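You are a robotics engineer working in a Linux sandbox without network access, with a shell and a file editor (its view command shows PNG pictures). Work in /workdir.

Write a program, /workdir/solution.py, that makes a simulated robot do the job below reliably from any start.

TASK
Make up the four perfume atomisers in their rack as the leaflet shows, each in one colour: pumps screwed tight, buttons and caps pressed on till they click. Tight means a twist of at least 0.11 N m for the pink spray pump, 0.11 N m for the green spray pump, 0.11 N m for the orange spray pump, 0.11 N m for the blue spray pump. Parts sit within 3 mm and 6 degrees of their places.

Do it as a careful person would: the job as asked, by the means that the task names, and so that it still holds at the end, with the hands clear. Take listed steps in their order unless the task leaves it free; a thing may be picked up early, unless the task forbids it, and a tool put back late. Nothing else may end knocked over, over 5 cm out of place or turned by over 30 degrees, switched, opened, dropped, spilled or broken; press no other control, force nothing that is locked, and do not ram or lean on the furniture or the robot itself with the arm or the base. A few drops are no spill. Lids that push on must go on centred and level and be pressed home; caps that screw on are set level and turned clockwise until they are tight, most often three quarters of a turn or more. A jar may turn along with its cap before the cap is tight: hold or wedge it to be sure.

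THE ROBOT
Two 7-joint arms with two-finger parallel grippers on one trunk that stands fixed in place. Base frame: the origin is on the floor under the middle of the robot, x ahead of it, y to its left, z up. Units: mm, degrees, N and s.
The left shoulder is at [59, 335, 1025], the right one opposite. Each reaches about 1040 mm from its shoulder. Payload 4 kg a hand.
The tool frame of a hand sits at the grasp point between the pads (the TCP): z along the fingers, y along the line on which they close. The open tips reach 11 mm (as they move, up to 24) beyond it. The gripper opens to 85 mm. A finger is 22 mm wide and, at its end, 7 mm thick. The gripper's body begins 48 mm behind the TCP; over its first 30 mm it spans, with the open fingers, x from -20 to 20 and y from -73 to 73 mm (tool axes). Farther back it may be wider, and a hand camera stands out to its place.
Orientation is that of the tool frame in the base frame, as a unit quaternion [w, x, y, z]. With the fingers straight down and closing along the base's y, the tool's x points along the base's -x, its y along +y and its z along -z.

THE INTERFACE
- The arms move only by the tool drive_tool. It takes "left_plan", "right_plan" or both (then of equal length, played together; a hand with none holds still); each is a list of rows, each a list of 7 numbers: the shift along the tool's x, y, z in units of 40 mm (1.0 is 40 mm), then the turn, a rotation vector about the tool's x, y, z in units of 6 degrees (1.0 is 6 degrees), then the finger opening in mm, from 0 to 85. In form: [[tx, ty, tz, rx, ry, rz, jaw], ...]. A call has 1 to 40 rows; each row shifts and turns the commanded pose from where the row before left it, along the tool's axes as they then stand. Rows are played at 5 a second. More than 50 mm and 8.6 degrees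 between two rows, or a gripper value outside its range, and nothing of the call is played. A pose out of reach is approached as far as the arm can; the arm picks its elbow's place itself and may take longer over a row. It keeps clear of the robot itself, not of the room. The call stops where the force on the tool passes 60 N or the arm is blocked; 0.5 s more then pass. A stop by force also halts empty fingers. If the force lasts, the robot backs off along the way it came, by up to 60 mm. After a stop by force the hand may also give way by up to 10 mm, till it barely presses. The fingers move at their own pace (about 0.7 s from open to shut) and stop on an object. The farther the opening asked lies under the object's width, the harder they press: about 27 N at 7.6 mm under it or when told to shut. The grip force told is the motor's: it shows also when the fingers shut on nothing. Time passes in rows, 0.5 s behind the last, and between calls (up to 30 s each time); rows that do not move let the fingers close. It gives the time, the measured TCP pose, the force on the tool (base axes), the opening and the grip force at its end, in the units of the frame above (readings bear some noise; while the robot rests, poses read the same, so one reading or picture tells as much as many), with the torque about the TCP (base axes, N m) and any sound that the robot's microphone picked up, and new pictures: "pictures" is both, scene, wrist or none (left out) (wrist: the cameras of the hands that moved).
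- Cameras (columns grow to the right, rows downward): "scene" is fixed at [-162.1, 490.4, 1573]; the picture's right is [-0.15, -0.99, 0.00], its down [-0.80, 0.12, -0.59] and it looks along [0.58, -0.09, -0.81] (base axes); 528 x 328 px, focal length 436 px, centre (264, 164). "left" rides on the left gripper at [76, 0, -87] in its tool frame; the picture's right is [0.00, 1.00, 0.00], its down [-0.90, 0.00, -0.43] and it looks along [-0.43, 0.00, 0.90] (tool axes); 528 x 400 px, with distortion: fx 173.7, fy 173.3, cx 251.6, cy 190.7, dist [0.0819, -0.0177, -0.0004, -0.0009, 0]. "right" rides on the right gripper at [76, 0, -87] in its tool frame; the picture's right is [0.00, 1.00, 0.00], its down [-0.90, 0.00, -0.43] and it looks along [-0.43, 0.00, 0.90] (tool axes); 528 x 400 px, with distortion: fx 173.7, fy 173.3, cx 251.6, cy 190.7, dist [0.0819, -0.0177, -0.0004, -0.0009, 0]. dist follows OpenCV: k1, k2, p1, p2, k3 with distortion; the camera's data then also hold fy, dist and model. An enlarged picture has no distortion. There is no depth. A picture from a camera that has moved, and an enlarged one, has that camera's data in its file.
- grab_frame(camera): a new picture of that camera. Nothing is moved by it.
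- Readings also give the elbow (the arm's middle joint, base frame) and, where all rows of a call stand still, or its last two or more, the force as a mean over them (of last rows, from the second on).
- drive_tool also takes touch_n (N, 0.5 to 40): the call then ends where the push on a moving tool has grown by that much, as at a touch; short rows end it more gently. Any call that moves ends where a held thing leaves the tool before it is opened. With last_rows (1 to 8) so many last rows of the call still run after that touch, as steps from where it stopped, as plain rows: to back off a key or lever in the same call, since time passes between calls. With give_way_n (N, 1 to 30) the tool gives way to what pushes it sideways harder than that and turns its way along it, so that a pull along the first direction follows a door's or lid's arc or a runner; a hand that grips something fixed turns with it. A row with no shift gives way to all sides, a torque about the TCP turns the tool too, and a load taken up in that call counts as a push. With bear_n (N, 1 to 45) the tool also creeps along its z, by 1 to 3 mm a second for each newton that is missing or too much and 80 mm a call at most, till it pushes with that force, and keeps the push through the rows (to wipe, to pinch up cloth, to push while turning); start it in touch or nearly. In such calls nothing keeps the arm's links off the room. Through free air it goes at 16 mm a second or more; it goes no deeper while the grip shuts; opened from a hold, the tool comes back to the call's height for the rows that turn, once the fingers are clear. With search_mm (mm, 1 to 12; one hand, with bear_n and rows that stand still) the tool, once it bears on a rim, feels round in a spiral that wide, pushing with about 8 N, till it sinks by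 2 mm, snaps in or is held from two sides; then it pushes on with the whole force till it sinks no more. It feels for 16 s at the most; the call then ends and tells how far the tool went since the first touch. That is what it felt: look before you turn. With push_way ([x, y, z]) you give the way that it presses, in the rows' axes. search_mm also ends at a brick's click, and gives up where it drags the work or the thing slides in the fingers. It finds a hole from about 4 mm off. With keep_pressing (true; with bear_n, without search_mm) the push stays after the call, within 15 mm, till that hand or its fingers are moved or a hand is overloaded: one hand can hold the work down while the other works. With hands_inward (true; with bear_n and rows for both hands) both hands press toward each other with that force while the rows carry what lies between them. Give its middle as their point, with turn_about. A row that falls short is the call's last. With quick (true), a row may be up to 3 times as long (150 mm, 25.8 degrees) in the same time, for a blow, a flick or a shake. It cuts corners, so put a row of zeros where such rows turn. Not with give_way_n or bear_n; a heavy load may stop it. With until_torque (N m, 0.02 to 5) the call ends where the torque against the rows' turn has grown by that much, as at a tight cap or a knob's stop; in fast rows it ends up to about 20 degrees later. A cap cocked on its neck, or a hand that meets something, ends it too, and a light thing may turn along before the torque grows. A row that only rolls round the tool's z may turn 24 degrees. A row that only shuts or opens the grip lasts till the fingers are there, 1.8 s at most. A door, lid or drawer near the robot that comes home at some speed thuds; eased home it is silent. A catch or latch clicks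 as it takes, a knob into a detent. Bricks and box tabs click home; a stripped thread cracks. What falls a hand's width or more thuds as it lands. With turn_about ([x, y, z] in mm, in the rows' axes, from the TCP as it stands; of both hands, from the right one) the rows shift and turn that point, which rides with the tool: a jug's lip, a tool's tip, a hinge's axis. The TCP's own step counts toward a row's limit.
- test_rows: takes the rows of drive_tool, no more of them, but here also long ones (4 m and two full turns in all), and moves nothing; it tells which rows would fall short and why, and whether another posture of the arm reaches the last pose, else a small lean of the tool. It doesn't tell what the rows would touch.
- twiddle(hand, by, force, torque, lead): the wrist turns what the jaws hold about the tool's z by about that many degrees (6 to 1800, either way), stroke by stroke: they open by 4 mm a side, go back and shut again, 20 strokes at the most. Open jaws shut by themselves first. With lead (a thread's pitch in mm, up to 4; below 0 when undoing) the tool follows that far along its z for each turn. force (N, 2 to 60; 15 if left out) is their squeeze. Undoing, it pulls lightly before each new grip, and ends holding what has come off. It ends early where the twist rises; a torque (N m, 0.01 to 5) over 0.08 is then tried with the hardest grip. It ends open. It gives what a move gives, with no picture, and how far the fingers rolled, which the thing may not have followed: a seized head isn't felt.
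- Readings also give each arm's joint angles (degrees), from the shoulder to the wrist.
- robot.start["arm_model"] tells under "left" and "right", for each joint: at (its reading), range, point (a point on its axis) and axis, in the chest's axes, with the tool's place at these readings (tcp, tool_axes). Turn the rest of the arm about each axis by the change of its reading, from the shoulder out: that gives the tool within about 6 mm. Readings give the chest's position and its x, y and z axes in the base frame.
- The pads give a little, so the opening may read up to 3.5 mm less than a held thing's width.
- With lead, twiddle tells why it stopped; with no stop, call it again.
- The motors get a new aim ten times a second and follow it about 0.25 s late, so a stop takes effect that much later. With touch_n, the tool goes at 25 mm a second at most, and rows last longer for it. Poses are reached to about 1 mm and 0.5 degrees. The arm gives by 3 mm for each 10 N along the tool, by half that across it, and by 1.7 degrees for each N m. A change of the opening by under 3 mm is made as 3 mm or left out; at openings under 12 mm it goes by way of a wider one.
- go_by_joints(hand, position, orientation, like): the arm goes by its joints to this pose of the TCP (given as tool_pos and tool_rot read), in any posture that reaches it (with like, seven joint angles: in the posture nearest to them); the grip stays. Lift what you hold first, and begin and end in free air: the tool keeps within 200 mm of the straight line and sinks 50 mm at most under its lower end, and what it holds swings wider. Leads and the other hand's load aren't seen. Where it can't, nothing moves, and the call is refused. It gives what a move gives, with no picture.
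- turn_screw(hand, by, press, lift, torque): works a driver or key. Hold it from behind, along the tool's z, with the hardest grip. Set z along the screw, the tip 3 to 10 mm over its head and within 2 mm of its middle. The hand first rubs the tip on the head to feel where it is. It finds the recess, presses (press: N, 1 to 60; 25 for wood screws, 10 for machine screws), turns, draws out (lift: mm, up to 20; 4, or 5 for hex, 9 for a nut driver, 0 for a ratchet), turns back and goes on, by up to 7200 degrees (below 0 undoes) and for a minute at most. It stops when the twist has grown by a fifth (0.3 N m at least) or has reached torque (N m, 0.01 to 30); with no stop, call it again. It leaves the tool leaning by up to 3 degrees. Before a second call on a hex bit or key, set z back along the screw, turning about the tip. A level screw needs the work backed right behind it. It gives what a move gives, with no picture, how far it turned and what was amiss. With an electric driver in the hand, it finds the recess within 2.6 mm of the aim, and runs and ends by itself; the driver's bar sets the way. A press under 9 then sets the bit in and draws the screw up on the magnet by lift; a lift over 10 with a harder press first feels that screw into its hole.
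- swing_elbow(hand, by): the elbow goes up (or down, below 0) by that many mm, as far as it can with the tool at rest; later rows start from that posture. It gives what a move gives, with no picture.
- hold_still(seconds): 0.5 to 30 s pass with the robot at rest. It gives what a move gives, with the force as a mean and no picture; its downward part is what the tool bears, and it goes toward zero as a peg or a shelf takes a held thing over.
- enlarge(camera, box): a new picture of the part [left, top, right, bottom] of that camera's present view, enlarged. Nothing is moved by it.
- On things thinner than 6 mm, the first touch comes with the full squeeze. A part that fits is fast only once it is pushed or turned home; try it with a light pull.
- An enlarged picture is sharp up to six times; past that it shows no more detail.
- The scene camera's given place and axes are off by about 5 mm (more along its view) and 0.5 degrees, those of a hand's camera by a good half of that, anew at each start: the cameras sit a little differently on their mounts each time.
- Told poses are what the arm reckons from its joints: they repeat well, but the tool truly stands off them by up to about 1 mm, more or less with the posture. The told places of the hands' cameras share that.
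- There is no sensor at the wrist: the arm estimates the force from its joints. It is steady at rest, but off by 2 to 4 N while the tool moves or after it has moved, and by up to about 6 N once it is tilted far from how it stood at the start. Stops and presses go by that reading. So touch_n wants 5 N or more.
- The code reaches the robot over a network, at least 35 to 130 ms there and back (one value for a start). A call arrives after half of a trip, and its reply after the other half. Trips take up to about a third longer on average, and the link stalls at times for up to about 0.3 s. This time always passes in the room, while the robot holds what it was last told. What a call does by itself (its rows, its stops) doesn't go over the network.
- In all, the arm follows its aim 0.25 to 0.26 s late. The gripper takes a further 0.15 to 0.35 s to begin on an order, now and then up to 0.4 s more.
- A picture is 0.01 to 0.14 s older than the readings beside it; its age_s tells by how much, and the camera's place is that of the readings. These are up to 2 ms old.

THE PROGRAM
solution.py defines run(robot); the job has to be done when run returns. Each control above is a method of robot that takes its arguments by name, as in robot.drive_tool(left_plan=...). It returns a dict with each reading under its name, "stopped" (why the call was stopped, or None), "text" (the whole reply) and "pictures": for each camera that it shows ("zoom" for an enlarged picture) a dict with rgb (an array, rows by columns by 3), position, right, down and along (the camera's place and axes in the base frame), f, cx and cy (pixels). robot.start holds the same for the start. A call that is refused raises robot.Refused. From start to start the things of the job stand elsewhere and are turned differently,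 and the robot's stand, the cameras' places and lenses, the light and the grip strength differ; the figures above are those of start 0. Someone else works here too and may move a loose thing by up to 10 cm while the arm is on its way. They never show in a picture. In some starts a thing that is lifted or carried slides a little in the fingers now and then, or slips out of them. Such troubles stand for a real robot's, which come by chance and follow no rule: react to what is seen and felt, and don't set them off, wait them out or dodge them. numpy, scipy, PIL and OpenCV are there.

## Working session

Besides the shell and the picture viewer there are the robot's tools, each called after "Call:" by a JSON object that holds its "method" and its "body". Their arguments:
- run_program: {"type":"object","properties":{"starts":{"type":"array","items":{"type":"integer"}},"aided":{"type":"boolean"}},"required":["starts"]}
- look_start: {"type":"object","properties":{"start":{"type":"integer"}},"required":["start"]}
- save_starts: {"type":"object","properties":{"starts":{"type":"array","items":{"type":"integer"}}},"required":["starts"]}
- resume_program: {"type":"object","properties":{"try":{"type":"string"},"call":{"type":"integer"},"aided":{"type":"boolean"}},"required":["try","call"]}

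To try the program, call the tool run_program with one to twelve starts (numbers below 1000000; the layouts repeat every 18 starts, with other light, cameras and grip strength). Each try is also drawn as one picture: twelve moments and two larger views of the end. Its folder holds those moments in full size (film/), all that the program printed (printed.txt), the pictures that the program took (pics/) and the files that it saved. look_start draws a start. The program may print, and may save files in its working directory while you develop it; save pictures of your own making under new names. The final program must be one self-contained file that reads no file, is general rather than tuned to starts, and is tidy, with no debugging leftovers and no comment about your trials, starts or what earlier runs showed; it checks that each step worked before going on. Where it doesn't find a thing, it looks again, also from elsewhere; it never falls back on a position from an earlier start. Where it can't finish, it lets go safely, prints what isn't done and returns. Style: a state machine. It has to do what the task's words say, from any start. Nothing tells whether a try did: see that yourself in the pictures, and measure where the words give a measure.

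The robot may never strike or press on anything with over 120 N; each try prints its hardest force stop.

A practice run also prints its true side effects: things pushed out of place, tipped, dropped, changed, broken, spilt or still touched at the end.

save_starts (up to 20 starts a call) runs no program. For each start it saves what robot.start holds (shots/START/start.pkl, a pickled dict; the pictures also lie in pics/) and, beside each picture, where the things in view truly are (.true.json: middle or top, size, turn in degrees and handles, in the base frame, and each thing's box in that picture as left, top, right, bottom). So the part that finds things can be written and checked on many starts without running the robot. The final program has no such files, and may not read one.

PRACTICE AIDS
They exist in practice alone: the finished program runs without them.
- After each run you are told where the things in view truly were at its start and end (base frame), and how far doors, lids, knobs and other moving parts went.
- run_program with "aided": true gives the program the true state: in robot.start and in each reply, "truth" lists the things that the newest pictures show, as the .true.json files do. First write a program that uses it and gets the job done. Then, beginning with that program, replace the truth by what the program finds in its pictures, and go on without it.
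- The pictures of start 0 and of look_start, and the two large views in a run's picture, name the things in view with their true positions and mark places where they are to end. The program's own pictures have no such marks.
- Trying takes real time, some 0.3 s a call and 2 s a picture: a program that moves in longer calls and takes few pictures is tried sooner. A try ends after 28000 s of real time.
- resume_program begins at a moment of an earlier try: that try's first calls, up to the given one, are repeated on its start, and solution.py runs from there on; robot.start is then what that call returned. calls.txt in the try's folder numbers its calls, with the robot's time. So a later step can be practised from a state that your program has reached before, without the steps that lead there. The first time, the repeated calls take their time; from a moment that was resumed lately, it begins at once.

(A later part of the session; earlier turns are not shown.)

View /workdir/dev/a.png

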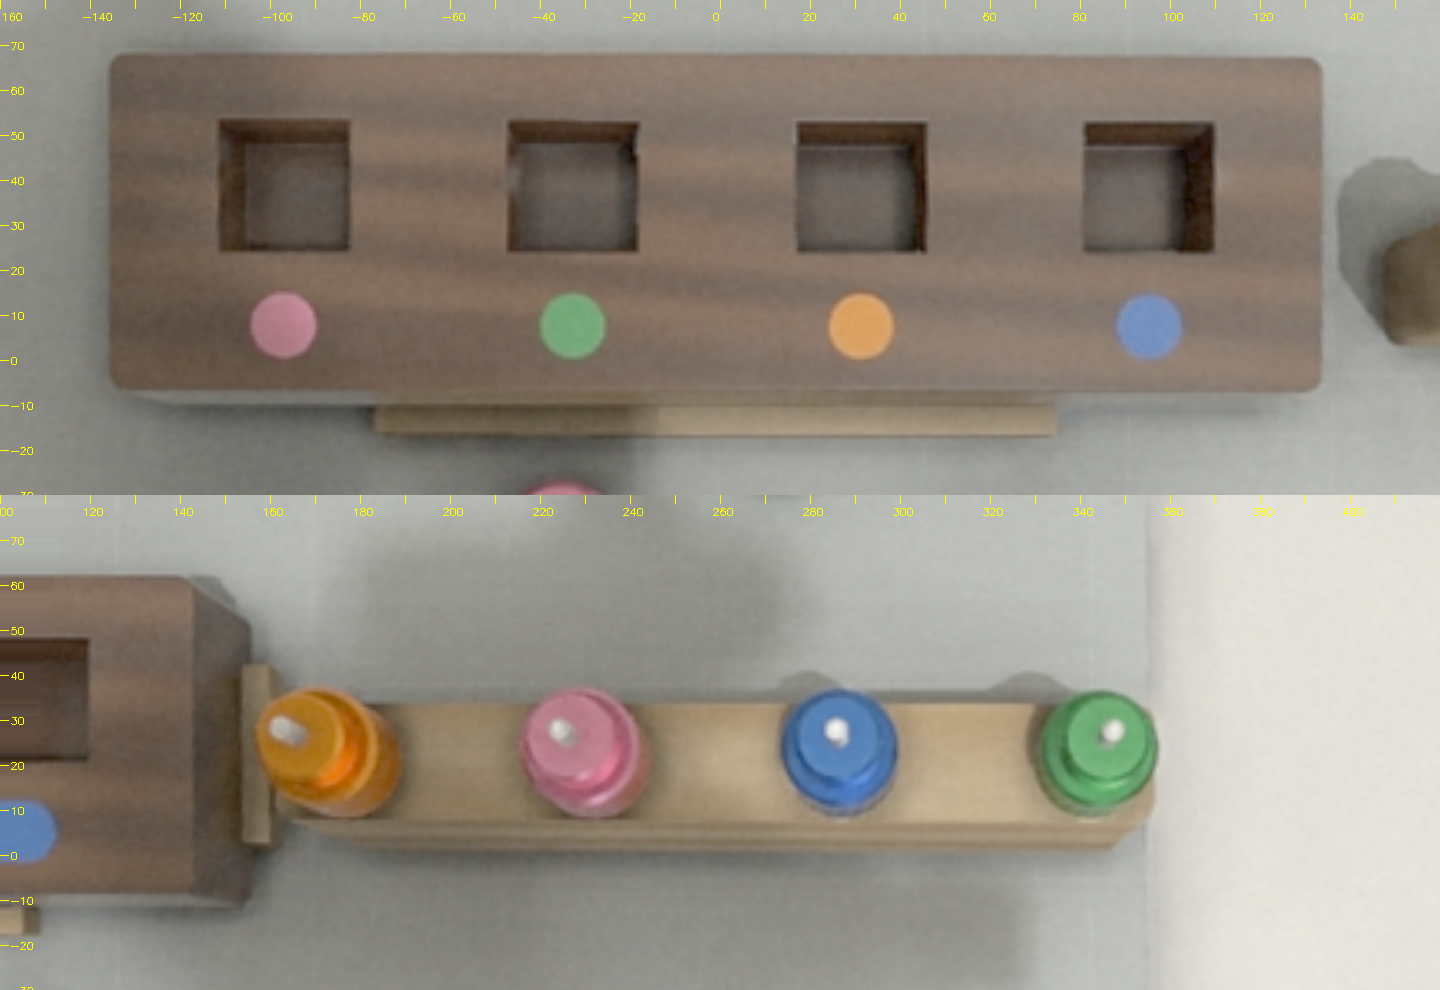

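```bash
cd /workdir && ls -la . src dev && cat src/*.py
```

```text
.:
total 56
drwxr-xr-x  9 agent agent  4096 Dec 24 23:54 .
drwxr-xr-x 22 root  root   4096 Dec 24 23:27 ..
drwxr-xr-x  2 agent agent  4096 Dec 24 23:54 __pycache__
drwxr-xr-x  2 agent agent  4096 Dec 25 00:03 dev
drwxr-xr-x  2 agent agent  4096 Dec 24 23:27 pics
drwxr-xr-x 15 agent agent  4096 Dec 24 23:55 runs
drwxr-xr-x 20 agent agent  4096 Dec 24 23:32 shots
-rw-r--r--  1 agent agent 18280 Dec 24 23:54 solution.py
drwxr-xr-x  2 agent agent  4096 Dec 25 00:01 src
drwxr-xr-x  3 agent agent  4096 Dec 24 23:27 start0

dev:
total 7688
drwxr-xr-x 2 agent agent    4096 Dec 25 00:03 .
drwxr-xr-x 9 agent agent    4096 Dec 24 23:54 ..
-rw-r--r-- 1 agent agent  912358 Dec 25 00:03 a.png
-rw-r--r-- 1 agent agent 2102878 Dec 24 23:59 b.png
-rw-r--r-- 1 agent agent    1300 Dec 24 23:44 ba.pkl
-rw-r--r-- 1 agent agent    2923 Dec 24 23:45 ba.py
-rwxr-xr-x 1 agent agent     164 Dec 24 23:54 build.sh
-rw-r--r-- 1 agent agent    1846 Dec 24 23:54 devlib.py
-rw-r--r-- 1 agent agent    3417 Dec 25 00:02 dims.py
-rw-r--r-- 1 agent agent    1535 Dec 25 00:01 fing.py
-rw-r--r-- 1 agent agent     716 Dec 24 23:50 kin0.py
-rw-r--r-- 1 agent agent    1908 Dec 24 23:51 kin1.py
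-rw-r--r-- 1 agent agent 1545152 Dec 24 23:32 m0.png
-rw-r--r-- 1 agent agent 1631766 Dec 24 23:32 m1.png
-rw-r--r-- 1 agent agent 1581715 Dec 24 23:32 m2.png
-rw-r--r-- 1 agent agent     535 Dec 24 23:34 mont.py
-rw-r--r-- 1 agent agent    2123 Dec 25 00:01 off.py
-rw-r--r-- 1 agent agent    1069 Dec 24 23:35 p1.py
-rw-r--r-- 1 agent agent    1071 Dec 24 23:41 p2.py
-rw-r--r-- 1 agent agent    1932 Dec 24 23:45 p3.py
-rw-r--r-- 1 agent agent    2684 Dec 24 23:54 p4.py
-rw-r--r-- 1 agent agent    4169 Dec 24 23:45 plib.py
-rw-r--r-- 1 agent agent    1990 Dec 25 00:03 rect.py
-rw-r--r-- 1 agent agent    1059 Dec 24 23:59 showlog.py
-rw-r--r-- 1 agent agent     839 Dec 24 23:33 tab.py

src:
total 36
drwxr-xr-x 2 agent agent 4096 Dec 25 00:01 .
drwxr-xr-x 9 agent agent 4096 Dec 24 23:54 ..
-rw-r--r-- 1 agent agent 2834 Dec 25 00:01 10_base.py
-rw-r--r-- 1 agent agent 9539 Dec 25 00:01 20_arm.py
-rw-r--r-- 1 agent agent 1630 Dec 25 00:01 25_shapes.py
-rw-r--r-- 1 agent agent 5473 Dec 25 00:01 30_view.py
"""Make up four perfume atomisers in their rack: vials, then pumps, then buttons, then caps.

Units are mm, degrees and newtons. A pose is a 4 x 4 matrix in the robot's base frame.
"""
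import itertools
import math
from dataclasses import dataclass, field
from functools import cached_property

import cv2
import numpy as np
from scipy.ndimage import gaussian_filter1d, map_coordinates
from scipy.optimize import least_squares
from scipy.spatial.transform import Rotation

UP = np.array([0.0, 0.0, 1.0])


class Setback(Exception):
    """A step did not work; the state machine decides how to go on."""


# ---------------------------------------------------------------- geometry

def shift(x=0.0, y=0.0, z=0.0):
    pose = np.eye(4)
    pose[:3, 3] = x, y, z
    return pose


def turn(axis, degrees):
    i, j = {"x": (1, 2), "y": (2, 0), "z": (0, 1)}[axis]
    c, s = math.cos(math.radians(degrees)), math.sin(math.radians(degrees))
    pose = np.eye(4)
    pose[i, i], pose[i, j], pose[j, i], pose[j, j] = c, -s, s, c
    return pose


def twist(move):
    """The pose for three shifts and a rotation vector."""
    pose = shift(*move[:3])
    pose[:3, :3] = cv2.Rodrigues(np.radians(np.asarray(move[3:6], float)))[0]
    return pose


def inverse(pose):
    result = np.eye(4)
    result[:3, :3] = pose[:3, :3].T
    result[:3, 3] = -pose[:3, :3].T @ pose[:3, 3]
    return result


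def apply(pose, points):
    return np.asarray(points, float) @ pose[:3, :3].T + pose[:3, 3]


def rotation_vector(matrix):
    return np.degrees(Rotation.from_matrix(matrix[:3, :3]).as_rotvec())


def unit(vectors):
    vectors = np.asarray(vectors, float)
    return vectors / np.maximum(np.linalg.norm(vectors, axis=-1, keepdims=True), 1e-9)


def heading(vector):
    return math.degrees(math.atan2(vector[1], vector[0]))


def wrap(degrees):
    return (degrees + 180.0) % 360.0 - 180.0


def angle_between(a, b):
    return math.degrees(math.acos(np.clip(unit(a) @ unit(b), -1.0, 1.0)))


def distance(a, b):
    return float(np.linalg.norm(a[:3, 3] - b[:3, 3]))


def lifted(pose, height):
    return shift(z=height) @ pose


def at_height(pose, z):
    return lifted(pose, z - pose[2, 3])


def hand_pose(point, yaw, lean):
    """Fingers down, camera toward `yaw`; `lean` swings the fingers toward `yaw` and the camera up."""
    return shift(*point) @ turn("z", yaw) @ turn("x", 180) @ turn("y", lean)


def between(start, end, step, turn_step):
    """Evenly spaced poses from after `start` up to `end`."""
    offset = end[:3, 3] - start[:3, 3]
    spin = rotation_vector(inverse(start) @ end)
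    count = max(1, math.ceil(max(np.linalg.norm(offset) / step, np.linalg.norm(spin) / turn_step) - 1e-6))
    return [shift(*(offset * k / count)) @ start @ twist([0, 0, 0, *(spin * k / count)])
            for k in range(1, count + 1)]


# ---------------------------------------------------------------- arms

class Chain:
    """Kinematics of one arm, built from the robot's own arm model."""

    ELBOW_SWINGS = (-50, -35, -20, 0, 20, 35, 50)

    def __init__(self, model, chest):
        points = np.array(model["point"], float)
        axes = unit(model["axis"])
        tool = shift(*model["tcp"])
        tool[:3, :3] = Rotation.from_matrix(np.array(model["tool_axes"], float).T).as_matrix()
        for i, reading in enumerate(model["at"]):
            back = shift(*points[i]) @ twist([0, 0, 0, *(-axes[i] * reading)]) @ shift(*-points[i])
            points[i + 1:] = apply(back, points[i + 1:])
            axes[i + 1:] = axes[i + 1:] @ back[:3, :3].T
            tool = back @ tool
        self.points, self.axes, self.tool = points + chest, axes, shift(*chest) @ tool
        self.limits = np.array(model["range"], float)
        self.signs = np.sign(axes.sum(axis=1))
        self.shoulder = np.array([*self.points[0, :2], self.points[1, 2]])
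        self.upper = points[3, 2] - points[1, 2]
        self.fore = points[5, 2] - points[3, 2]
        self.hand = tool[2, 3] - points[5, 2]

    def forward(self, joints):
        """The tool's pose and the Jacobian."""
        rotation, origin = np.eye(3), np.zeros(3)
        axes, points = np.empty((7, 3)), np.empty((7, 3))
        for i, angle in enumerate(np.radians(joints)):
            axes[i], points[i] = rotation @ self.axes[i], rotation @ self.points[i] + origin
            step = cv2.Rodrigues(axes[i] * angle)[0]
            rotation, origin = step @ rotation, step @ (origin - points[i]) + points[i]
        pose = np.eye(4)
        pose[:3, :3], pose[:3, 3] = rotation @ self.tool[:3, :3], rotation @ self.tool[:3, 3] + origin
        return pose, np.vstack([np.cross(axes, pose[:3, 3] - points).T, axes.T])

    def slack(self, poses):
        """How much farther the arm could stretch at these tool poses."""
        wrists = poses[..., :3, 3] - self.hand * poses[..., :3, 2]
        span = np.linalg.norm(wrists - self.shoulder, axis=-1)
        return np.minimum(self.upper + self.fore - span, span - 330.0)

    def margin(self, joints, jacobian=None):
        """Roughly the degrees to the nearest joint limit or singular posture."""
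        jacobian = self.forward(joints)[1] if jacobian is None else jacobian
        weakest = np.linalg.svd(jacobian / np.array([[500.0]] * 3 + [[1.0]] * 3), compute_uv=False)[-1]
        return min((joints - self.limits[:, 0]).min(), (self.limits[:, 1] - joints).min(), 300.0 * weakest - 5.0)

    def postures(self, pose):
        """Approximate elbow-up joint angles for a pose, the most comfortable first."""
        if self.slack(pose) < 2.0:
            return []
        reach = pose[:3, 3] - self.hand * pose[:3, 2] - self.shoulder
        span, along = np.linalg.norm(reach), unit(reach)
        foot = (self.upper ** 2 - self.fore ** 2 + span ** 2) / (2 * span)
        above = unit(UP - along * along[2])
        found = []
        for swing in self.ELBOW_SWINGS:
            out = cv2.Rodrigues(along * math.radians(swing))[0] @ above
            elbow = along * foot + out * math.sqrt(self.upper ** 2 - foot ** 2)
            frame, angles = np.eye(3), []
            for link, sense in ((elbow, np.sign(elbow[:2] @ reach[:2])), (reach - elbow, 1), (pose[:3, 2], 1)):
                local = frame.T @ link
                angles += [heading(sense * local), sense * angle_between(local, UP)]
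                frame = frame @ (turn("z", angles[-2]) @ turn("y", angles[-1]))[:3, :3]
            angles.append(heading((frame.T @ pose[:3, :3] @ self.tool[:3, :3].T)[:, 0]))
            joints = np.array(angles) * self.signs
            margin = self.margin(joints)
            if margin > 3.0:
                found.append((min(margin, 20.0) - 0.25 * abs(swing), joints))
        return [joints for _, joints in sorted(found, key=lambda item: -item[0])]

    def follow(self, joints, poses):
        """The joints after the controller has tracked these poses, and their least margin on the way."""
        joints, least = np.array(joints, float), 90.0
        for goal in poses:
            for _ in range(2):
                pose, jacobian = self.forward(joints)
                spin = cv2.Rodrigues(goal[:3, :3] @ pose[:3, :3].T)[0].ravel()
                error = np.concatenate([goal[:3, 3] - pose[:3, 3], spin])
                joints += np.degrees(jacobian.T @ np.linalg.solve(jacobian @ jacobian.T + 1e-9 * np.eye(6), error))
            least = min(least, self.margin(joints, jacobian))
            if least < -10.0:
                break
        return joints, least


class Arm:
    """One arm with its gripper and camera; keeps track of the pose that it was last told."""

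    def __init__(self, robot, side, readings):
        self.robot, self.side, self.readings = robot, side, readings
        self.chain = Chain(robot.start["arm_model"][side], np.array(robot.start["chest position"], float))
        self.aim = self.pose
        self.jaw = min(85.0, self.gap)
        self.camera_error = np.zeros(3)
        self.sounds = ""

    def read(self, name):
        return self.readings[f"{self.side}_{name}"]

    @property
    def pose(self):
        w, x, y, z = self.read("tool_rot")
        pose = shift(*self.read("tool_pos"))
        pose[:3, :3] = Rotation.from_quat([x, y, z, w]).as_matrix()
        return pose

    @property
    def joints(self):
        return np.array(self.read("joint angles"), float)

    @property
    def gap(self):
        return float(self.read("finger_gap"))

    @property
    def force(self):
        return np.array(self.read("ft_force"), float)

    def call(self, control, **arguments):
        try:
            reply = getattr(self.robot, control)(**arguments)
        except self.robot.Refused as refusal:
            raise Setback(f"{control} was refused: {refusal}") from refusal
        self.readings.update(reply)
        self.sounds += " ".join(line for line in reply["text"].splitlines() if "sound" in line or "heard" in line)
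        return reply

    def play(self, poses, **options):
        """Play one row for each pose. Returns why the arm stopped, or None."""
        for first in range(0, len(poses), 40):
            rows = []
            for pose in poses[first:first + 40]:
                step = inverse(self.aim) @ pose
                rows.append([*(step[:3, 3] / 40.0).tolist(), *(rotation_vector(step) / 6.0).tolist(), float(self.jaw)])
                self.aim = pose
            stopped = self.call("drive_tool", **{f"{self.side}_plan": rows}, **options)["stopped"]
            if stopped:
                self.aim = self.pose
                return stopped
        return None

    def route(self, waypoints, step=40.0, turn_step=8.0):
        poses = [self.aim]
        for waypoint in waypoints:
            poses += between(poses[-1], waypoint, step, turn_step)
        return poses[1:]

    def move(self, *waypoints, step=40.0, turn_step=8.0):
        """Move in straight lines through free air, and check that the hand arrived."""
        stopped = self.play(self.route(waypoints, step, turn_step))
        if stopped:
            raise Setback(f"the {self.side} arm was stopped: {stopped}")
        if self.is_off(2.0, 1.0):
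            self.rest()
        if self.is_off(2.0, 1.0):
            self.aim = self.pose
            self.play(self.route(waypoints[-1:], step, turn_step))
            if self.is_off(3.0, 1.5):
                self.aim = self.pose
                raise Setback(f"the {self.side} arm fell short")

    def is_off(self, length, angle):
        error = inverse(self.aim) @ self.pose
        return np.linalg.norm(error[:3, 3]) > length or np.linalg.norm(rotation_vector(error)) > angle

    def swing(self, pose, joints):
        """Go by the joints to a pose, in a chosen posture."""
        x, y, z, w = Rotation.from_matrix(pose[:3, :3]).as_quat().tolist()
        reply = self.call("go_by_joints", hand=self.side, position=pose[:3, 3].tolist(),
                          orientation=[w, x, y, z], like=np.asarray(joints).tolist())
        self.aim = pose
        if reply["stopped"] or self.is_off(2.0, 1.0):
            self.aim = self.pose
        if reply["stopped"]:
            raise Setback(f"the {self.side} arm was stopped: {reply['stopped']}")

    def grip(self, opening):
        self.jaw = opening
        self.play([self.aim])

    def rest(self, seconds=0.5):
        self.call("hold_still", seconds=seconds)

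    def view(self, box):
        """An enlarged picture of a part of the hand camera's view."""
        picture = self.call("enlarge", camera=self.side, box=[int(round(v)) for v in box])["pictures"]["zoom"]
        return View(picture, self)

    def view_of(self, point, radius):
        """An enlarged picture that shows everything within `radius` of a point."""
        lens = self.robot.start["pictures"][self.side]
        x, y, depth = apply(inverse(self.pose @ CAMERA), point)
        square = (x * x + y * y) / depth ** 2
        scale = lens["f"] * (1 + lens["dist"][0] * square + lens["dist"][1] * square ** 2) / depth
        rows, columns = lens["rgb"].shape[:2]
        height = np.clip(scale * radius * math.sqrt(1 + square), rows / 12, rows / 2)
        width = height * columns / rows
        u = np.clip(lens["cx"] + scale * x, width, columns - width)
        v = np.clip(lens["cy"] + scale * y, height, rows - height)
        return self.view([u - width, v - height, u + width, v + height])


# ---------------------------------------------------------------- shapes

@dataclass
class Solid:
    """A prism along z with a rounded rectangle for its section and bevelled ends."""

    half_x: float
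    half_y: float
    corner: float
    bottom: float
    top: float
    bevel: float = 0.0
    coloured: bool = True

    def __post_init__(self):
        angles = np.radians(np.arange(0, 360, 10) + 5.0)
        outward = np.column_stack([np.cos(angles), np.sin(angles)])
        core = np.sign(outward) * [self.half_x - self.corner, self.half_y - self.corner]
        rings = ((self.bottom, self.bevel), (self.bottom + self.bevel, 0.0),
                 (self.top - self.bevel, 0.0), (self.top, self.bevel))
        self.cloud = np.vstack([np.column_stack([core + outward * (self.corner - inset), np.full(len(core), z)])
                                for z, inset in rings])

    def distance(self, points):
        """Signed distance of points that are given in the solid's frame."""
        flat = np.abs(points[..., :2]) - [self.half_x - self.corner, self.half_y - self.corner]
        side = np.linalg.norm(np.maximum(flat, 0), axis=-1) + np.minimum(flat.max(axis=-1), 0) - self.corner
        end = np.abs(points[..., 2] - (self.top + self.bottom) / 2) - (self.top - self.bottom) / 2
        return np.hypot(np.maximum(side, 0), np.maximum(end, 0)) + np.minimum(np.maximum(side, end), 0)


def cylinder(radius, bottom, top, bevel=0.0, coloured=True):
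    return Solid(radius, radius, radius, bottom, top, bevel, coloured)


def block(half_x, half_y, bottom, top):
    return Solid(half_x, half_y, 0.5, bottom, top)


# ---------------------------------------------------------------- pictures

CAMERA = shift(76, 0, -87) @ turn("y", -25.5) @ turn("z", 90)    # in the tool frame


class View:
    """An undistorted picture with its camera; a hand's view also knows where its fingers were."""

    def __init__(self, picture, arm=None):
        self.rgb = np.asarray(picture["rgb"], np.float32)
        self.f = picture["f"]
        self.centre = np.array([picture["cx"], picture["cy"]]) - 0.5
        self.camera = shift(*picture["position"])
        axes = np.array([picture["right"], picture["down"], picture["along"]], float).T
        self.camera[:3, :3] = Rotation.from_matrix(axes).as_matrix()
        self.tool, self.gap = (arm.pose, arm.gap) if arm else (None, None)
        if arm:
            self.camera[:3, 3] += self.tool[:3, :3] @ arm.camera_error

    @property
    def eye(self):
        return self.camera[:3, 3]

    def project(self, points):
        local = (np.asarray(points, float) - self.eye) @ self.camera[:3, :3]
        return self.centre + self.f * local[..., :2] / np.maximum(local[..., 2:], 1.0)

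    def rays(self, pixels):
        flat = (np.asarray(pixels, float) - self.centre) / self.f
        return np.concatenate([flat, np.ones_like(flat[..., :1])], axis=-1) @ self.camera[:3, :3].T

    def on_level(self, pixels, z):
        rays = self.rays(pixels)
        return self.eye + rays * ((z - self.eye[2]) / np.minimum(rays[..., 2:], -1e-3))

    def scale(self, point):
        """Pixels for each millimetre at a point."""
        return self.f / max((point - self.eye) @ self.camera[:3, 2], 1.0)

    def sees(self, pixels, border=2.0):
        rows, columns = self.rgb.shape[:2]
        return np.all((pixels >= border) & (pixels <= np.array([columns, rows]) - 1 - border), axis=-1)

    def sample(self, image, pixels):
        """Bilinear samples of an image at pixels given as an n x m x 2 array."""
        pixels = np.asarray(pixels, np.float32)
        return cv2.remap(image, pixels[..., 0], pixels[..., 1], cv2.INTER_LINEAR, borderMode=cv2.BORDER_REPLICATE)

    def hull(self, points):
        return cv2.convexHull(self.project(points).astype(np.float32))[:, 0]

    def paint(self, clouds):
        """A mask of what the convex hulls of these point clouds cover."""
        mask = np.zeros(self.rgb.shape[:2], np.uint8)
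        for cloud in clouds:
            corners = np.clip(self.hull(cloud), -1e5, 1e5)
            cv2.fillConvexPoly(mask, np.round(corners * 16).astype(np.int32), 1, shift=4)
        return mask

    def outline(self, cloud, count):
        """Points on the outline of a convex cloud, and their outward normals in the picture."""
        pixels = self.project(cloud)
        order = cv2.convexHull(pixels.astype(np.float32), returnPoints=False)[:, 0]
        order = np.append(order, order[0])
        sides = np.diff(pixels[order], axis=0)
        run = np.concatenate([[0], np.cumsum(np.linalg.norm(sides, axis=1))])
        places = (np.arange(count) + 0.5) / count * run[-1]
        points = np.column_stack([np.interp(places, run, cloud[order, k]) for k in range(3)])
        normals = unit(sides[np.minimum(np.searchsorted(run, places) - 1, len(sides) - 1)]) @ [[0, -1], [1, 0]]
        return points, normals

    @cached_property
    def contrast(self):
        """Brightness and two colour differences, on a scale on which shade counts for little."""
        level = np.log(cv2.GaussianBlur(self.rgb, (0, 0), 0.7) + 20.0)
        return level @ np.array([[0.2, 0.7, 0.4], [0.2, -0.7, 0.4], [0.2, 0.0, -0.8]], np.float32)

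    def edges(self, pixels, normals, reach, image=None):
        """Along each normal, the offset of the strongest edge within `reach` pixels, and its strength."""
        offsets = np.arange(-reach - 3.0, reach + 3.01, 0.5)
        lines = pixels[:, None] + offsets[:, None] * normals[:, None]
        across = (normals @ [[0, -1], [1, 0]])[:, None]
        profile = sum(self.sample(self.contrast if image is None else image, lines + side * across)
                      for side in (-1.5, 0.0, 1.5)) / 3
        slope = gaussian_filter1d(profile, 2.0, axis=1, order=1)
        strength = np.linalg.norm(slope, axis=2) if image is None else np.maximum(-slope, 0.0)
        best = (strength * np.exp(-0.5 * (offsets / (reach + 1.0)) ** 2))[:, 5:-5].argmax(axis=1) + 5
        before, peak, after = (strength[np.arange(len(best)), best + k] for k in (-1, 0, 1))
        fine = np.clip(0.5 * (before - after) / np.minimum(before - 2 * peak + after, -1e-9), -1, 1)
        return offsets[best] + 0.5 * fine, peak


def solve_edges(view, points, normals, offsets, weights, frame, prior, spread, tolerance):
    """The small move, in `frame`, that puts model points on their edges; `prior` is the move made so far."""
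    local = apply(inverse(frame), points)
    pixels = view.project(points)
    jacobian = np.column_stack([
        ((view.project(apply(frame @ twist(0.01 * axis), local)) - pixels) * normals).sum(axis=1) / 0.01
        for axis in np.eye(6)])
    stiffness = 1.0 / np.asarray(spread, float) ** 2
    move = np.zeros(6)
    for width in (4, 2, 1, 1, 1):
        weight = weights / (1 + ((offsets - jacobian @ move) / (width * tolerance)) ** 2) / 2.0 ** 2
        move = np.linalg.solve((jacobian.T * weight) @ jacobian + np.diag(stiffness),
                               (jacobian.T * weight) @ offsets - stiffness * prior)
    return move, offsets - jacobian @ move
```

```bash
cd /workdir && cat dev/build.sh dev/devlib.py dev/p4.py dev/off.py dev/fing.py dev/dims.py dev/showlog.py dev/tab.py
```

```text
#!/bin/bash
cd /workdir; if [ -n "$1" ]; then cat src/*.py dev/devlib.py "$@" > solution.py; else cat src/*.py > solution.py; fi; python3 -m py_compile solution.py

# ======== dev only
import builtins, pickle, time, traceback
np.set_printoptions(precision=2, suppress=True, linewidth=200)
LOG=[]; DEV={'tag':'','truth':None,'n':0}
def print(*a,**k):
    with open('out.txt','a') as f: builtins.print(*a,**k,file=f)
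def tag(t): DEV['tag']=t
_call=Arm.call
def _devcall(self,control,**a):
    t0=time.time()
    r=_call(self,control,**a); DEV['n']+=1
    if r.get('truth'): DEV['truth']=r['truth']
    if control=='enlarge':
        p=dict(r['pictures']['zoom']); p['jpg']=cv2.imencode('.png',p.pop('rgb'))[1] if DEV.get('keep') else None
        LOG.append(dict(pic=p,n=DEV['n'],tag=DEV['tag'],side=self.side,tool=self.pose,gap=self.gap,err=self.camera_error.copy(),truth=r.get('truth'),joints=self.joints))
        print(f"  #{DEV['n']} pic{len(LOG)} {DEV['tag']}")
    else:
        e=inverse(self.aim)@self.pose
        opt={k:v for k,v in a.items() if not k.endswith('_plan') and k not in('position','orientation','like','hand')}
        n=len(a.get(self.side+'_plan',[]))
        lines=[l for l in r['text'].splitlines() if not l.startswith(('left_','right_','chest','t:','left joints','right joints'))]
        print(f"  #{DEV['n']} {control[:5]} {self.side[0]} n{n} t={r.get('t')} p",self.pose[:3,3],'e',self.pose[:3,3]-self.aim[:3,3],'F',self.force,'T',np.array(self.read('ft_torque')),'g',self.gap,self.read('grasp_force'),'q',self.joints.round().astype(int),opt or '',lines or '')
    return r
Arm.call=_devcall
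def dump(): pickle.dump(LOG,open('log.pkl','wb'))
def truth_of(robot):
    return {t['name']:t for t in robot.start.get('truth',[])}
def true_board(T):
    po=np.array(T['orange spray pump']['centre']); a=T['orange spray pump']['yaw']
    c=apply(shift(*po)@turn('z',a),[-178,-20,0]); l=turn('z',-a)[:3,:3]@c
    l[0]=round(l[0]/50)*50; l[1]=686; l[2]=758
    return turn('z',a)@shift(*l)
def vantage(arm,P,yaw,lean,beta,side,D):
    T=hand_pose([0,0,0],yaw,lean)
    ray=T[:3,:3]@unit([-math.tan(math.radians(beta)),math.tan(math.radians(side)),1])
    return shift(*(P-D*ray-T[:3,:3]@CAMERA[:3,3]))@T
def goto(arm,T):
    ps=arm.chain.postures(T)
    if not ps or arm.chain.slack(T)<10: print('unreachable'); return False
    q,m=arm.chain.follow(arm.joints,arm.route([T]))
    if m>8 and abs(q-ps[0]).max()<45: arm.move(T)
    else:
        print('like',ps[0]); arm.swing(T,ps[0])
    arm.rest(); return True
def run(robot):
    DEV['keep']=True
    try:
        rd=dict(robot.start); arms=[Arm(robot,s,rd) for s in('left','right')]
        T=truth_of(robot); B=true_board(T)
        for a in arms:
            tag('start'); a.view([0,0,528,400])
        for a in arms:
            sg=1 if a.side=='left' else -1
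            goto(a,hand_pose([400,380*sg,1020],0,20))
            tag('home'); a.view([0,0,528,400]); a.view([0,20,264,220]); a.view([240,20,504,220])
        def pick(P): return min(arms,key=lambda a:np.linalg.norm((P-a.chain.shoulder)[:2]))
        def az(a,P): return heading(P-a.chain.shoulder)
        cur=[None]
        def use(a):
            if cur[0] not in (None,a):
                o=cur[0]; o.move(lifted(o.aim,40)) if o.chain.slack(lifted(o.aim,40))>10 else 0
                goto(o,hand_pose([400,380*(1 if o.side=='left' else -1),1020],0,20))
            cur[0]=a
        for x in (-300,0,300):
            P=apply(B,[x,-10,0]); a=pick(P); use(a)
            for lean in (15,25,35):
                if goto(a,vantage(a,P,heading(B[:3,1]),lean,10,0,330)): 
                    tag('survey'); a.view([120,20,384,220]); 
                    tag('fing'); a.view([150,180,354,334]); break
        rng=np.random.default_rng(int(abs(rd['left_tool_pos'][0])*10))
        names=[n for n in T if n.split()[0] in('pink','green','blue','orange')]
        sel=[n for n in names if T[n]['tilt'] or T[n]['foot_top_z'][0]<750]
        for k in ('vial','pump','button','cap'):
            c=[n for n in names if n.endswith(k) and n not in sel]; sel+=list(rng.permutation(c)[:2])
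        sel.sort(key=lambda n:-T[n]['centre'][1])
        for n in sel:
            P=np.array(T[n]['centre']); a=pick(P); use(a)
            if 'pump' in n: P[2]=818
            for side,beta in ((30,10),(-30,10),(0,25)):
                for lean in (20,30,40):
                    V=vantage(a,P,az(a,P),lean,beta,side,250 if side else 200)
                    if V[2,3]<865: V=at_height(V,865)
                    if goto(a,V):
                        tag(n); a.view_of(P,50 if 'vial' in n else 35); break
    except Exception: builtins.print(traceback.format_exc())
    dump()
import glob,os,pickle,sys,json
exec(''.join(open(f).read() for f in sorted(glob.glob('/workdir/src/*.py'))))
np.set_printoptions(precision=2,suppress=True,linewidth=200)
from PIL import Image,ImageDraw
class FA:
    def __init__(s,pose,gap,err): s.pose,s.gap,s.camera_error=pose,gap,np.array(err,float)
def load(d):
    L=pickle.load(open(f'/workdir/runs/{d}/log.pkl','rb'))
    if 'pic' not in L[0]:
        out=[]
        for q in L:
            if 'f' not in q or 'dist' in q: continue
            T=shift(*q['tp']);T[:3,:3]=q['tR']
            out.append(dict(pic=q,tag=q['tag'],side=q['side'],tool=T,gap=q['gap'],err=np.zeros(3),truth=q['truth'],i=len(out)+1))
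        return out
    fs=sorted(glob.glob(f'/workdir/runs/{d}/pics/*_zoom.png'),key=lambda f:int(os.path.basename(f).split('_')[0]))
    for i,q in enumerate(L): q['i']=i+1; q['file']=fs[len(fs)-len(L)+i]
    return L
def view(q,err=None):
    p=dict(q['pic'])
    if 'rgb' not in p: p['rgb']=np.array(Image.open(q['file']).convert('RGB'))
    return View(p,FA(q['tool'],q['gap'],q['err'] if err is None else err))
def truth(L): return {t['name']:t for q in L[::-1] for t in (q['truth'] or [])}
def true_board(T):
    po=np.array(T['orange spray pump']['centre']); a=T['orange spray pump']['yaw']
    c=apply(shift(*po)@turn('z',a),[-178,-20,0]); l=turn('z',-a)[:3,:3]@c
    l[0]=round(l[0]/50)*50; l[1]=686; l[2]=758
    return turn('z',a)@shift(*l)
def draw(v,pts=(),sc=1,text='',crop=None):
    im=cv2.resize(v.rgb.astype(np.uint8),None,fx=sc,fy=sc,interpolation=cv2.INTER_CUBIC)
    for P,c in pts:
        for p in P: cv2.circle(im,tuple(np.round(((p+.5)*sc-.5)*16).astype(int).tolist()),12,c,-1,cv2.LINE_AA,4)
    if crop is not None:
        c,h=crop; im=cv2.getRectSubPix(im,(2*h,2*h),tuple((np.array(c)*sc).tolist()))
    cv2.putText(im,text,(2,12),0,.4,(255,255,0),1); return im
def mont(ims,cols,f='/workdir/dev/a.png'):
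    w=max(i.shape[1] for i in ims);h=max(i.shape[0] for i in ims)
    M=Image.new('RGB',(w*cols,h*((len(ims)+cols-1)//cols)))
    for k,i in enumerate(ims): M.paste(Image.fromarray(i),(w*(k%cols),h*(k//cols)))
    M.save(f)
exec(open('/workdir/dev/off.py').read())
def fclouds(gap,par):
    tip,hx,cr,dy=par[:4]
    S=Solid(hx,19,cr,0,6.5); out=[]
    for sg in (1,-1):
        c=S.cloud; out.append(np.c_[c[:,0],sg*(gap/2+dy+c[:,2]),c[:,1]-19+tip])
    return out
def fedges(v,par,off,reach):
    PP=[];NN=[]
    for c in fclouds(v.gap,par):
        P,N=v.outline(apply(v.tool,c+off),120); l=apply(inverse(v.tool),P)-off
        k=((l[:,2]>par[0]-6)|((abs(l[:,1])<v.gap/2+par[3]+.1)&(l[:,0]<0)&(l[:,2]>par[0]-33)))&v.sees(v.project(P),5)
        PP.append(P[k]);NN.append(N[k])
    P=np.vstack(PP);N=np.vstack(NN)
    o,s=v.edges(v.project(P),N,reach,-v.contrast[...,0].copy())
    return P,N,o,s
def ffit(v,par):
    off=np.zeros(3); sc=v.scale(v.tool[:3,3])
    for r in (4,2.5,1.2,.6,.6):
        P,N,o,s=fedges(v,par,off,r*sc)
        m,res=solve_edges(v,P,N,o,np.minimum(s/.02,1),v.tool,np.r_[off,0,0,0],[3,3,3,1e-3,1e-3,1e-3],max(.5,r*sc/6))
        off+=m[:3]
    return off,P,N,o,s,res
if __name__=='__main__':
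    ba=pickle.load(open('dev/ba.pkl','rb')); ims=[]
    par=[11,11,5,0]
    for d in list(ba)+['007_start0','007_start12']:
        for q in load(d):
            if q['tag'] in('fing85','fing'):
                v=view(q); off,P,N,o,s,res=ffit(v,par)
                print(d,q['side'],q['gap'],-off,ba[d][0][:6] if d in ba else '',ba[d][0][2]-0+ba[d][0][8] if d in ba else '',round(np.median(abs(res)),2))
                px=v.project(P); ims.append(draw(v,[(px,(255,0,0)),(px+o[:,None]*N,(0,255,0))],3)[330:1050,:450])
    mont(ims[:4],4)
exec(open('/workdir/dev/fing.py').read().split("if __name__")[0])
def shape(kind,d):
    if kind=='vial': return [Solid(d[0],d[0],d[1],0,d[2],d[3]),cylinder(d[4],d[2],60,.3)]
    if kind=='cap': return [cylinder(d[0],0,27,d[1])]
    if kind=='button': return [cylinder(d[0],0,11,d[1])]
    if kind=='pump': return [cylinder(d[0],0,d[1],d[2]),cylinder(d[3],d[1],d[4],d[5]),cylinder(d[6],d[4],31,.4,False)]
D0={'vial':[14,2,50,1,8],'cap':[12.3,1],'button':[6.2,.7],'pump':[12.4,15,1,9,23,.5,2]}
def cont(v,S,pose,n=80):
    ez=apply(inverse(pose),v.eye)[2]
    S=sorted(S,key=lambda s:max(s.bottom-ez,ez-s.top,0)); PP=[];NN=[];H=[]
    for s in S:
        c=apply(pose,s.cloud); P,N=v.outline(c,n); px=v.project(P)
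        k=v.sees(px,5)
        for h in H: k&=np.array([cv2.pointPolygonTest(h,tuple(p),True)<-1.5 for p in px.tolist()])
        H.append(v.hull(c)); PP.append(P[k]);NN.append(N[k])
    return np.vstack(PP),np.vstack(NN)
def pfit(v,S,pose,spread):
    sc=v.scale(pose[:3,3]); tot=np.zeros(6)
    for r in (3,2,1.2,.7,.5):
        P,N=cont(v,S,pose); o,s=v.edges(v.project(P),N,r*sc); F=shift(*pose[:3,3])
        m,res=solve_edges(v,P,N,o,np.minimum(s/.015,1),F,tot,spread,max(.5,r*sc/6)); tot+=m; pose=F@twist(m)@inverse(F)@pose
    return pose,P,N,o,s,res
if __name__=='__main__':
    items=[]
    for d in ['007_start0','007_start12']:
        L=load(d);T=truth(L)
        err={s:np.median([-ffit(view(q),[11,11,5,0])[0] for q in L if q['tag']=='fing' and q['side']==s] or [[0,0,0]],axis=0) for s in('left','right')}
        for q in L:
            if q['tag'] in T and T[q['tag']]['tilt']!=90:
                t=T[q['tag']]; kind=q['tag'].split()[-1]; z=t['foot_top_z'][0]+(40 if kind=='pump' else 0)
                items.append([kind,view(q,err[q['side']]),shift(*t['centre'][:2],z)@turn('z',t['yaw']),q['tag']])
    ims=[]
    for kind in D0:
        d=np.array(D0[kind],float); I=[i for i in items if i[0]==kind]; poses=[i[2] for i in I]
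        for it in range(3):
            S=shape(kind,d); obs=[]
            for k,i in enumerate(I):
                poses[k],P,N,o,s,res=pfit(i[1],S,poses[k],[5,5,.01,.001,.001,3 if kind=='vial' else .001])
                P,N=cont(i[1],S,poses[k]); o,s=i[1].edges(i[1].project(P),N,.8*i[1].scale(P[0])); obs.append((i[1].project(P)+o[:,None]*N,N,s,P))
                if it==2:
                    px=i[1].project(P); ims.append(draw(i[1],[(px,(255,0,0)),(obs[-1][0],(0,255,0))],1.2,i[3],(px.mean(0),160)))
                    print(i[3],(poses[k]-i[2])[:3,3],round(wrap(heading(poses[k][:3,0])-heading(i[2][:3,0])),1),round(np.median(abs(res)),2))
            def res(x):
                S=shape(kind,x[:len(d)]); out=[]
                for k,(i,(E,N,s,P)) in enumerate(zip(I,obs)):
                    po=shift(*x[len(d)+2*k:len(d)+2*k+2])@poses[k]; H=[i[1].hull(apply(po,so.cloud)) for so in S]
                    D=np.array([[cv2.pointPolygonTest(h,tuple(p),True) for h in H] for p in E[::2].tolist()]); out.append(D[np.arange(len(D)),abs(D).argmin(1)]*np.minimum(s[::2]/.015,1))
                return np.r_[np.concatenate(out),(x[:len(d)]-D0[kind])*.5]
            from scipy.optimize._numdiff import approx_derivative
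            r=least_squares(res,np.r_[d,np.zeros(2*len(I))],jac=lambda x:approx_derivative(res,x,abs_step=.03,method='2-point'),loss='cauchy',f_scale=.6,max_nfev=6); d=r.x[:len(d)]
        print(kind,d)
    mont(ims[::3][:10],5)
import sys,pickle,re,os,cv2
from PIL import Image, ImageDraw
out,cols=sys.argv[1],int(sys.argv[2]); ims=[]
sc=float(os.environ.get('SC',1))
import glob
def load(d):
    L=pickle.load(open(f'runs/{d}/log.pkl','rb')); fs=sorted(glob.glob(f'runs/{d}/pics/*_zoom.png'),key=lambda f:int(os.path.basename(f).split('_')[0]))
    for i,q in enumerate(L):
        q['i']=i+1; q['file']=fs[len(fs)-len(L)+i] if len(fs)>=len(L) else None
    return L
for a in sys.argv[3:]:
    d,pat=a.split(':')
    for q in load(d):
        m=re.fullmatch(r'(\d+)-(\d+)',pat)
        if (m and int(m[1])<=q['i']<=int(m[2])) or str(q['i']) in pat.split(',') or re.fullmatch(pat,q['tag']):
            i=Image.open(q['file']).convert('RGB'); i=i.resize((int(i.width*sc),int(i.height*sc)),Image.LANCZOS); ImageDraw.Draw(i).text((2,2),f"{d[-7:]} {q['i']} {q['tag']}",fill=(255,255,0)); ims.append(i)
w=max(i.width for i in ims);h=max(i.height for i in ims)
M=Image.new('RGB',(w*cols,h*((len(ims)+cols-1)//cols)))
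for k,i in enumerate(ims): M.paste(i,(w*(k%cols),h*(k//cols)))
M.save(out)
import json,pickle,sys
import numpy as np
for s in map(int,sys.argv[1:]):
    T={}
    for c in ['scene','left','right']:
        for t in json.load(open(f'shots/{s}/pics/000_{c}.true.json'))['things']: T[t['name']]=t
    d=pickle.load(open(f'shots/{s}/start.pkl','rb'))
    print('==',s,len(T),d['left_tool_pos'],d['right_tool_pos'],d['chest position'],d['pictures']['scene']['position'], d['pictures']['left']['f'])
    for k in ['vial','pump','button','cap']:
        print('  ',k,' | '.join(f"{n[0]} {t['centre'][0]:.0f},{t['centre'][1]:.0f},{t['centre'][2]:.0f} y{t['yaw']:.0f}"+(f" TILT{t['tilt']}" if t['tilt'] else '') for n,t in sorted(T.items()) if n.endswith(k)), set(tuple(t['size']) for n,t in T.items() if n.endswith(k)))
    for n in T:
        if not any(n.endswith(k) for k in ['vial','pump','button','cap']): print(T[n])
```

Call:
{"method": "look_start", "body": {"start": 0}}

```text
t: 0.0
left_tool_pos: [363.5, 532.1, 1099.5]
left_tool_rot: [0.001, 0.0, 1.0, 0.0]
left_ft_force: [0.0, 0.0, 0.0]
left_ft_torque: [0.0, 0.0, 0.0]
left_finger_gap: 85.2
left_grasp_force: 0.0
left_joint angles: [-9.9, 7.0, 27.9, 89.8, -3.3, 83.9, -142.1]
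left_elbow: [112.0, 345.0, 1442.0]
right_tool_pos: [373.0, 48.8, 1089.8]
right_tool_rot: [0.0, 0.0, 1.0, 0.0]
right_ft_force: [0.0, 0.0, 0.0]
right_ft_torque: [0.0, 0.0, 0.0]
right_finger_gap: 85.2
right_grasp_force: 0.1
right_joint angles: [50.1, 24.9, -0.4, 66.4, 0.2, 88.7, 129.6]
right_elbow: [178.1, -198.2, 1405.9]
chest position: [0.0, 0.2, 1024.9]
chest axes: [[1.0, -0.0002, 0.0], [0.0002, 1.0, 0.0], [0.0, 0.0, 1.0]]
pictures: runs/008_start0/pics/000_scene.png, runs/008_start0/pics/000_right.png, runs/008_start0/pics/000_left.png
```

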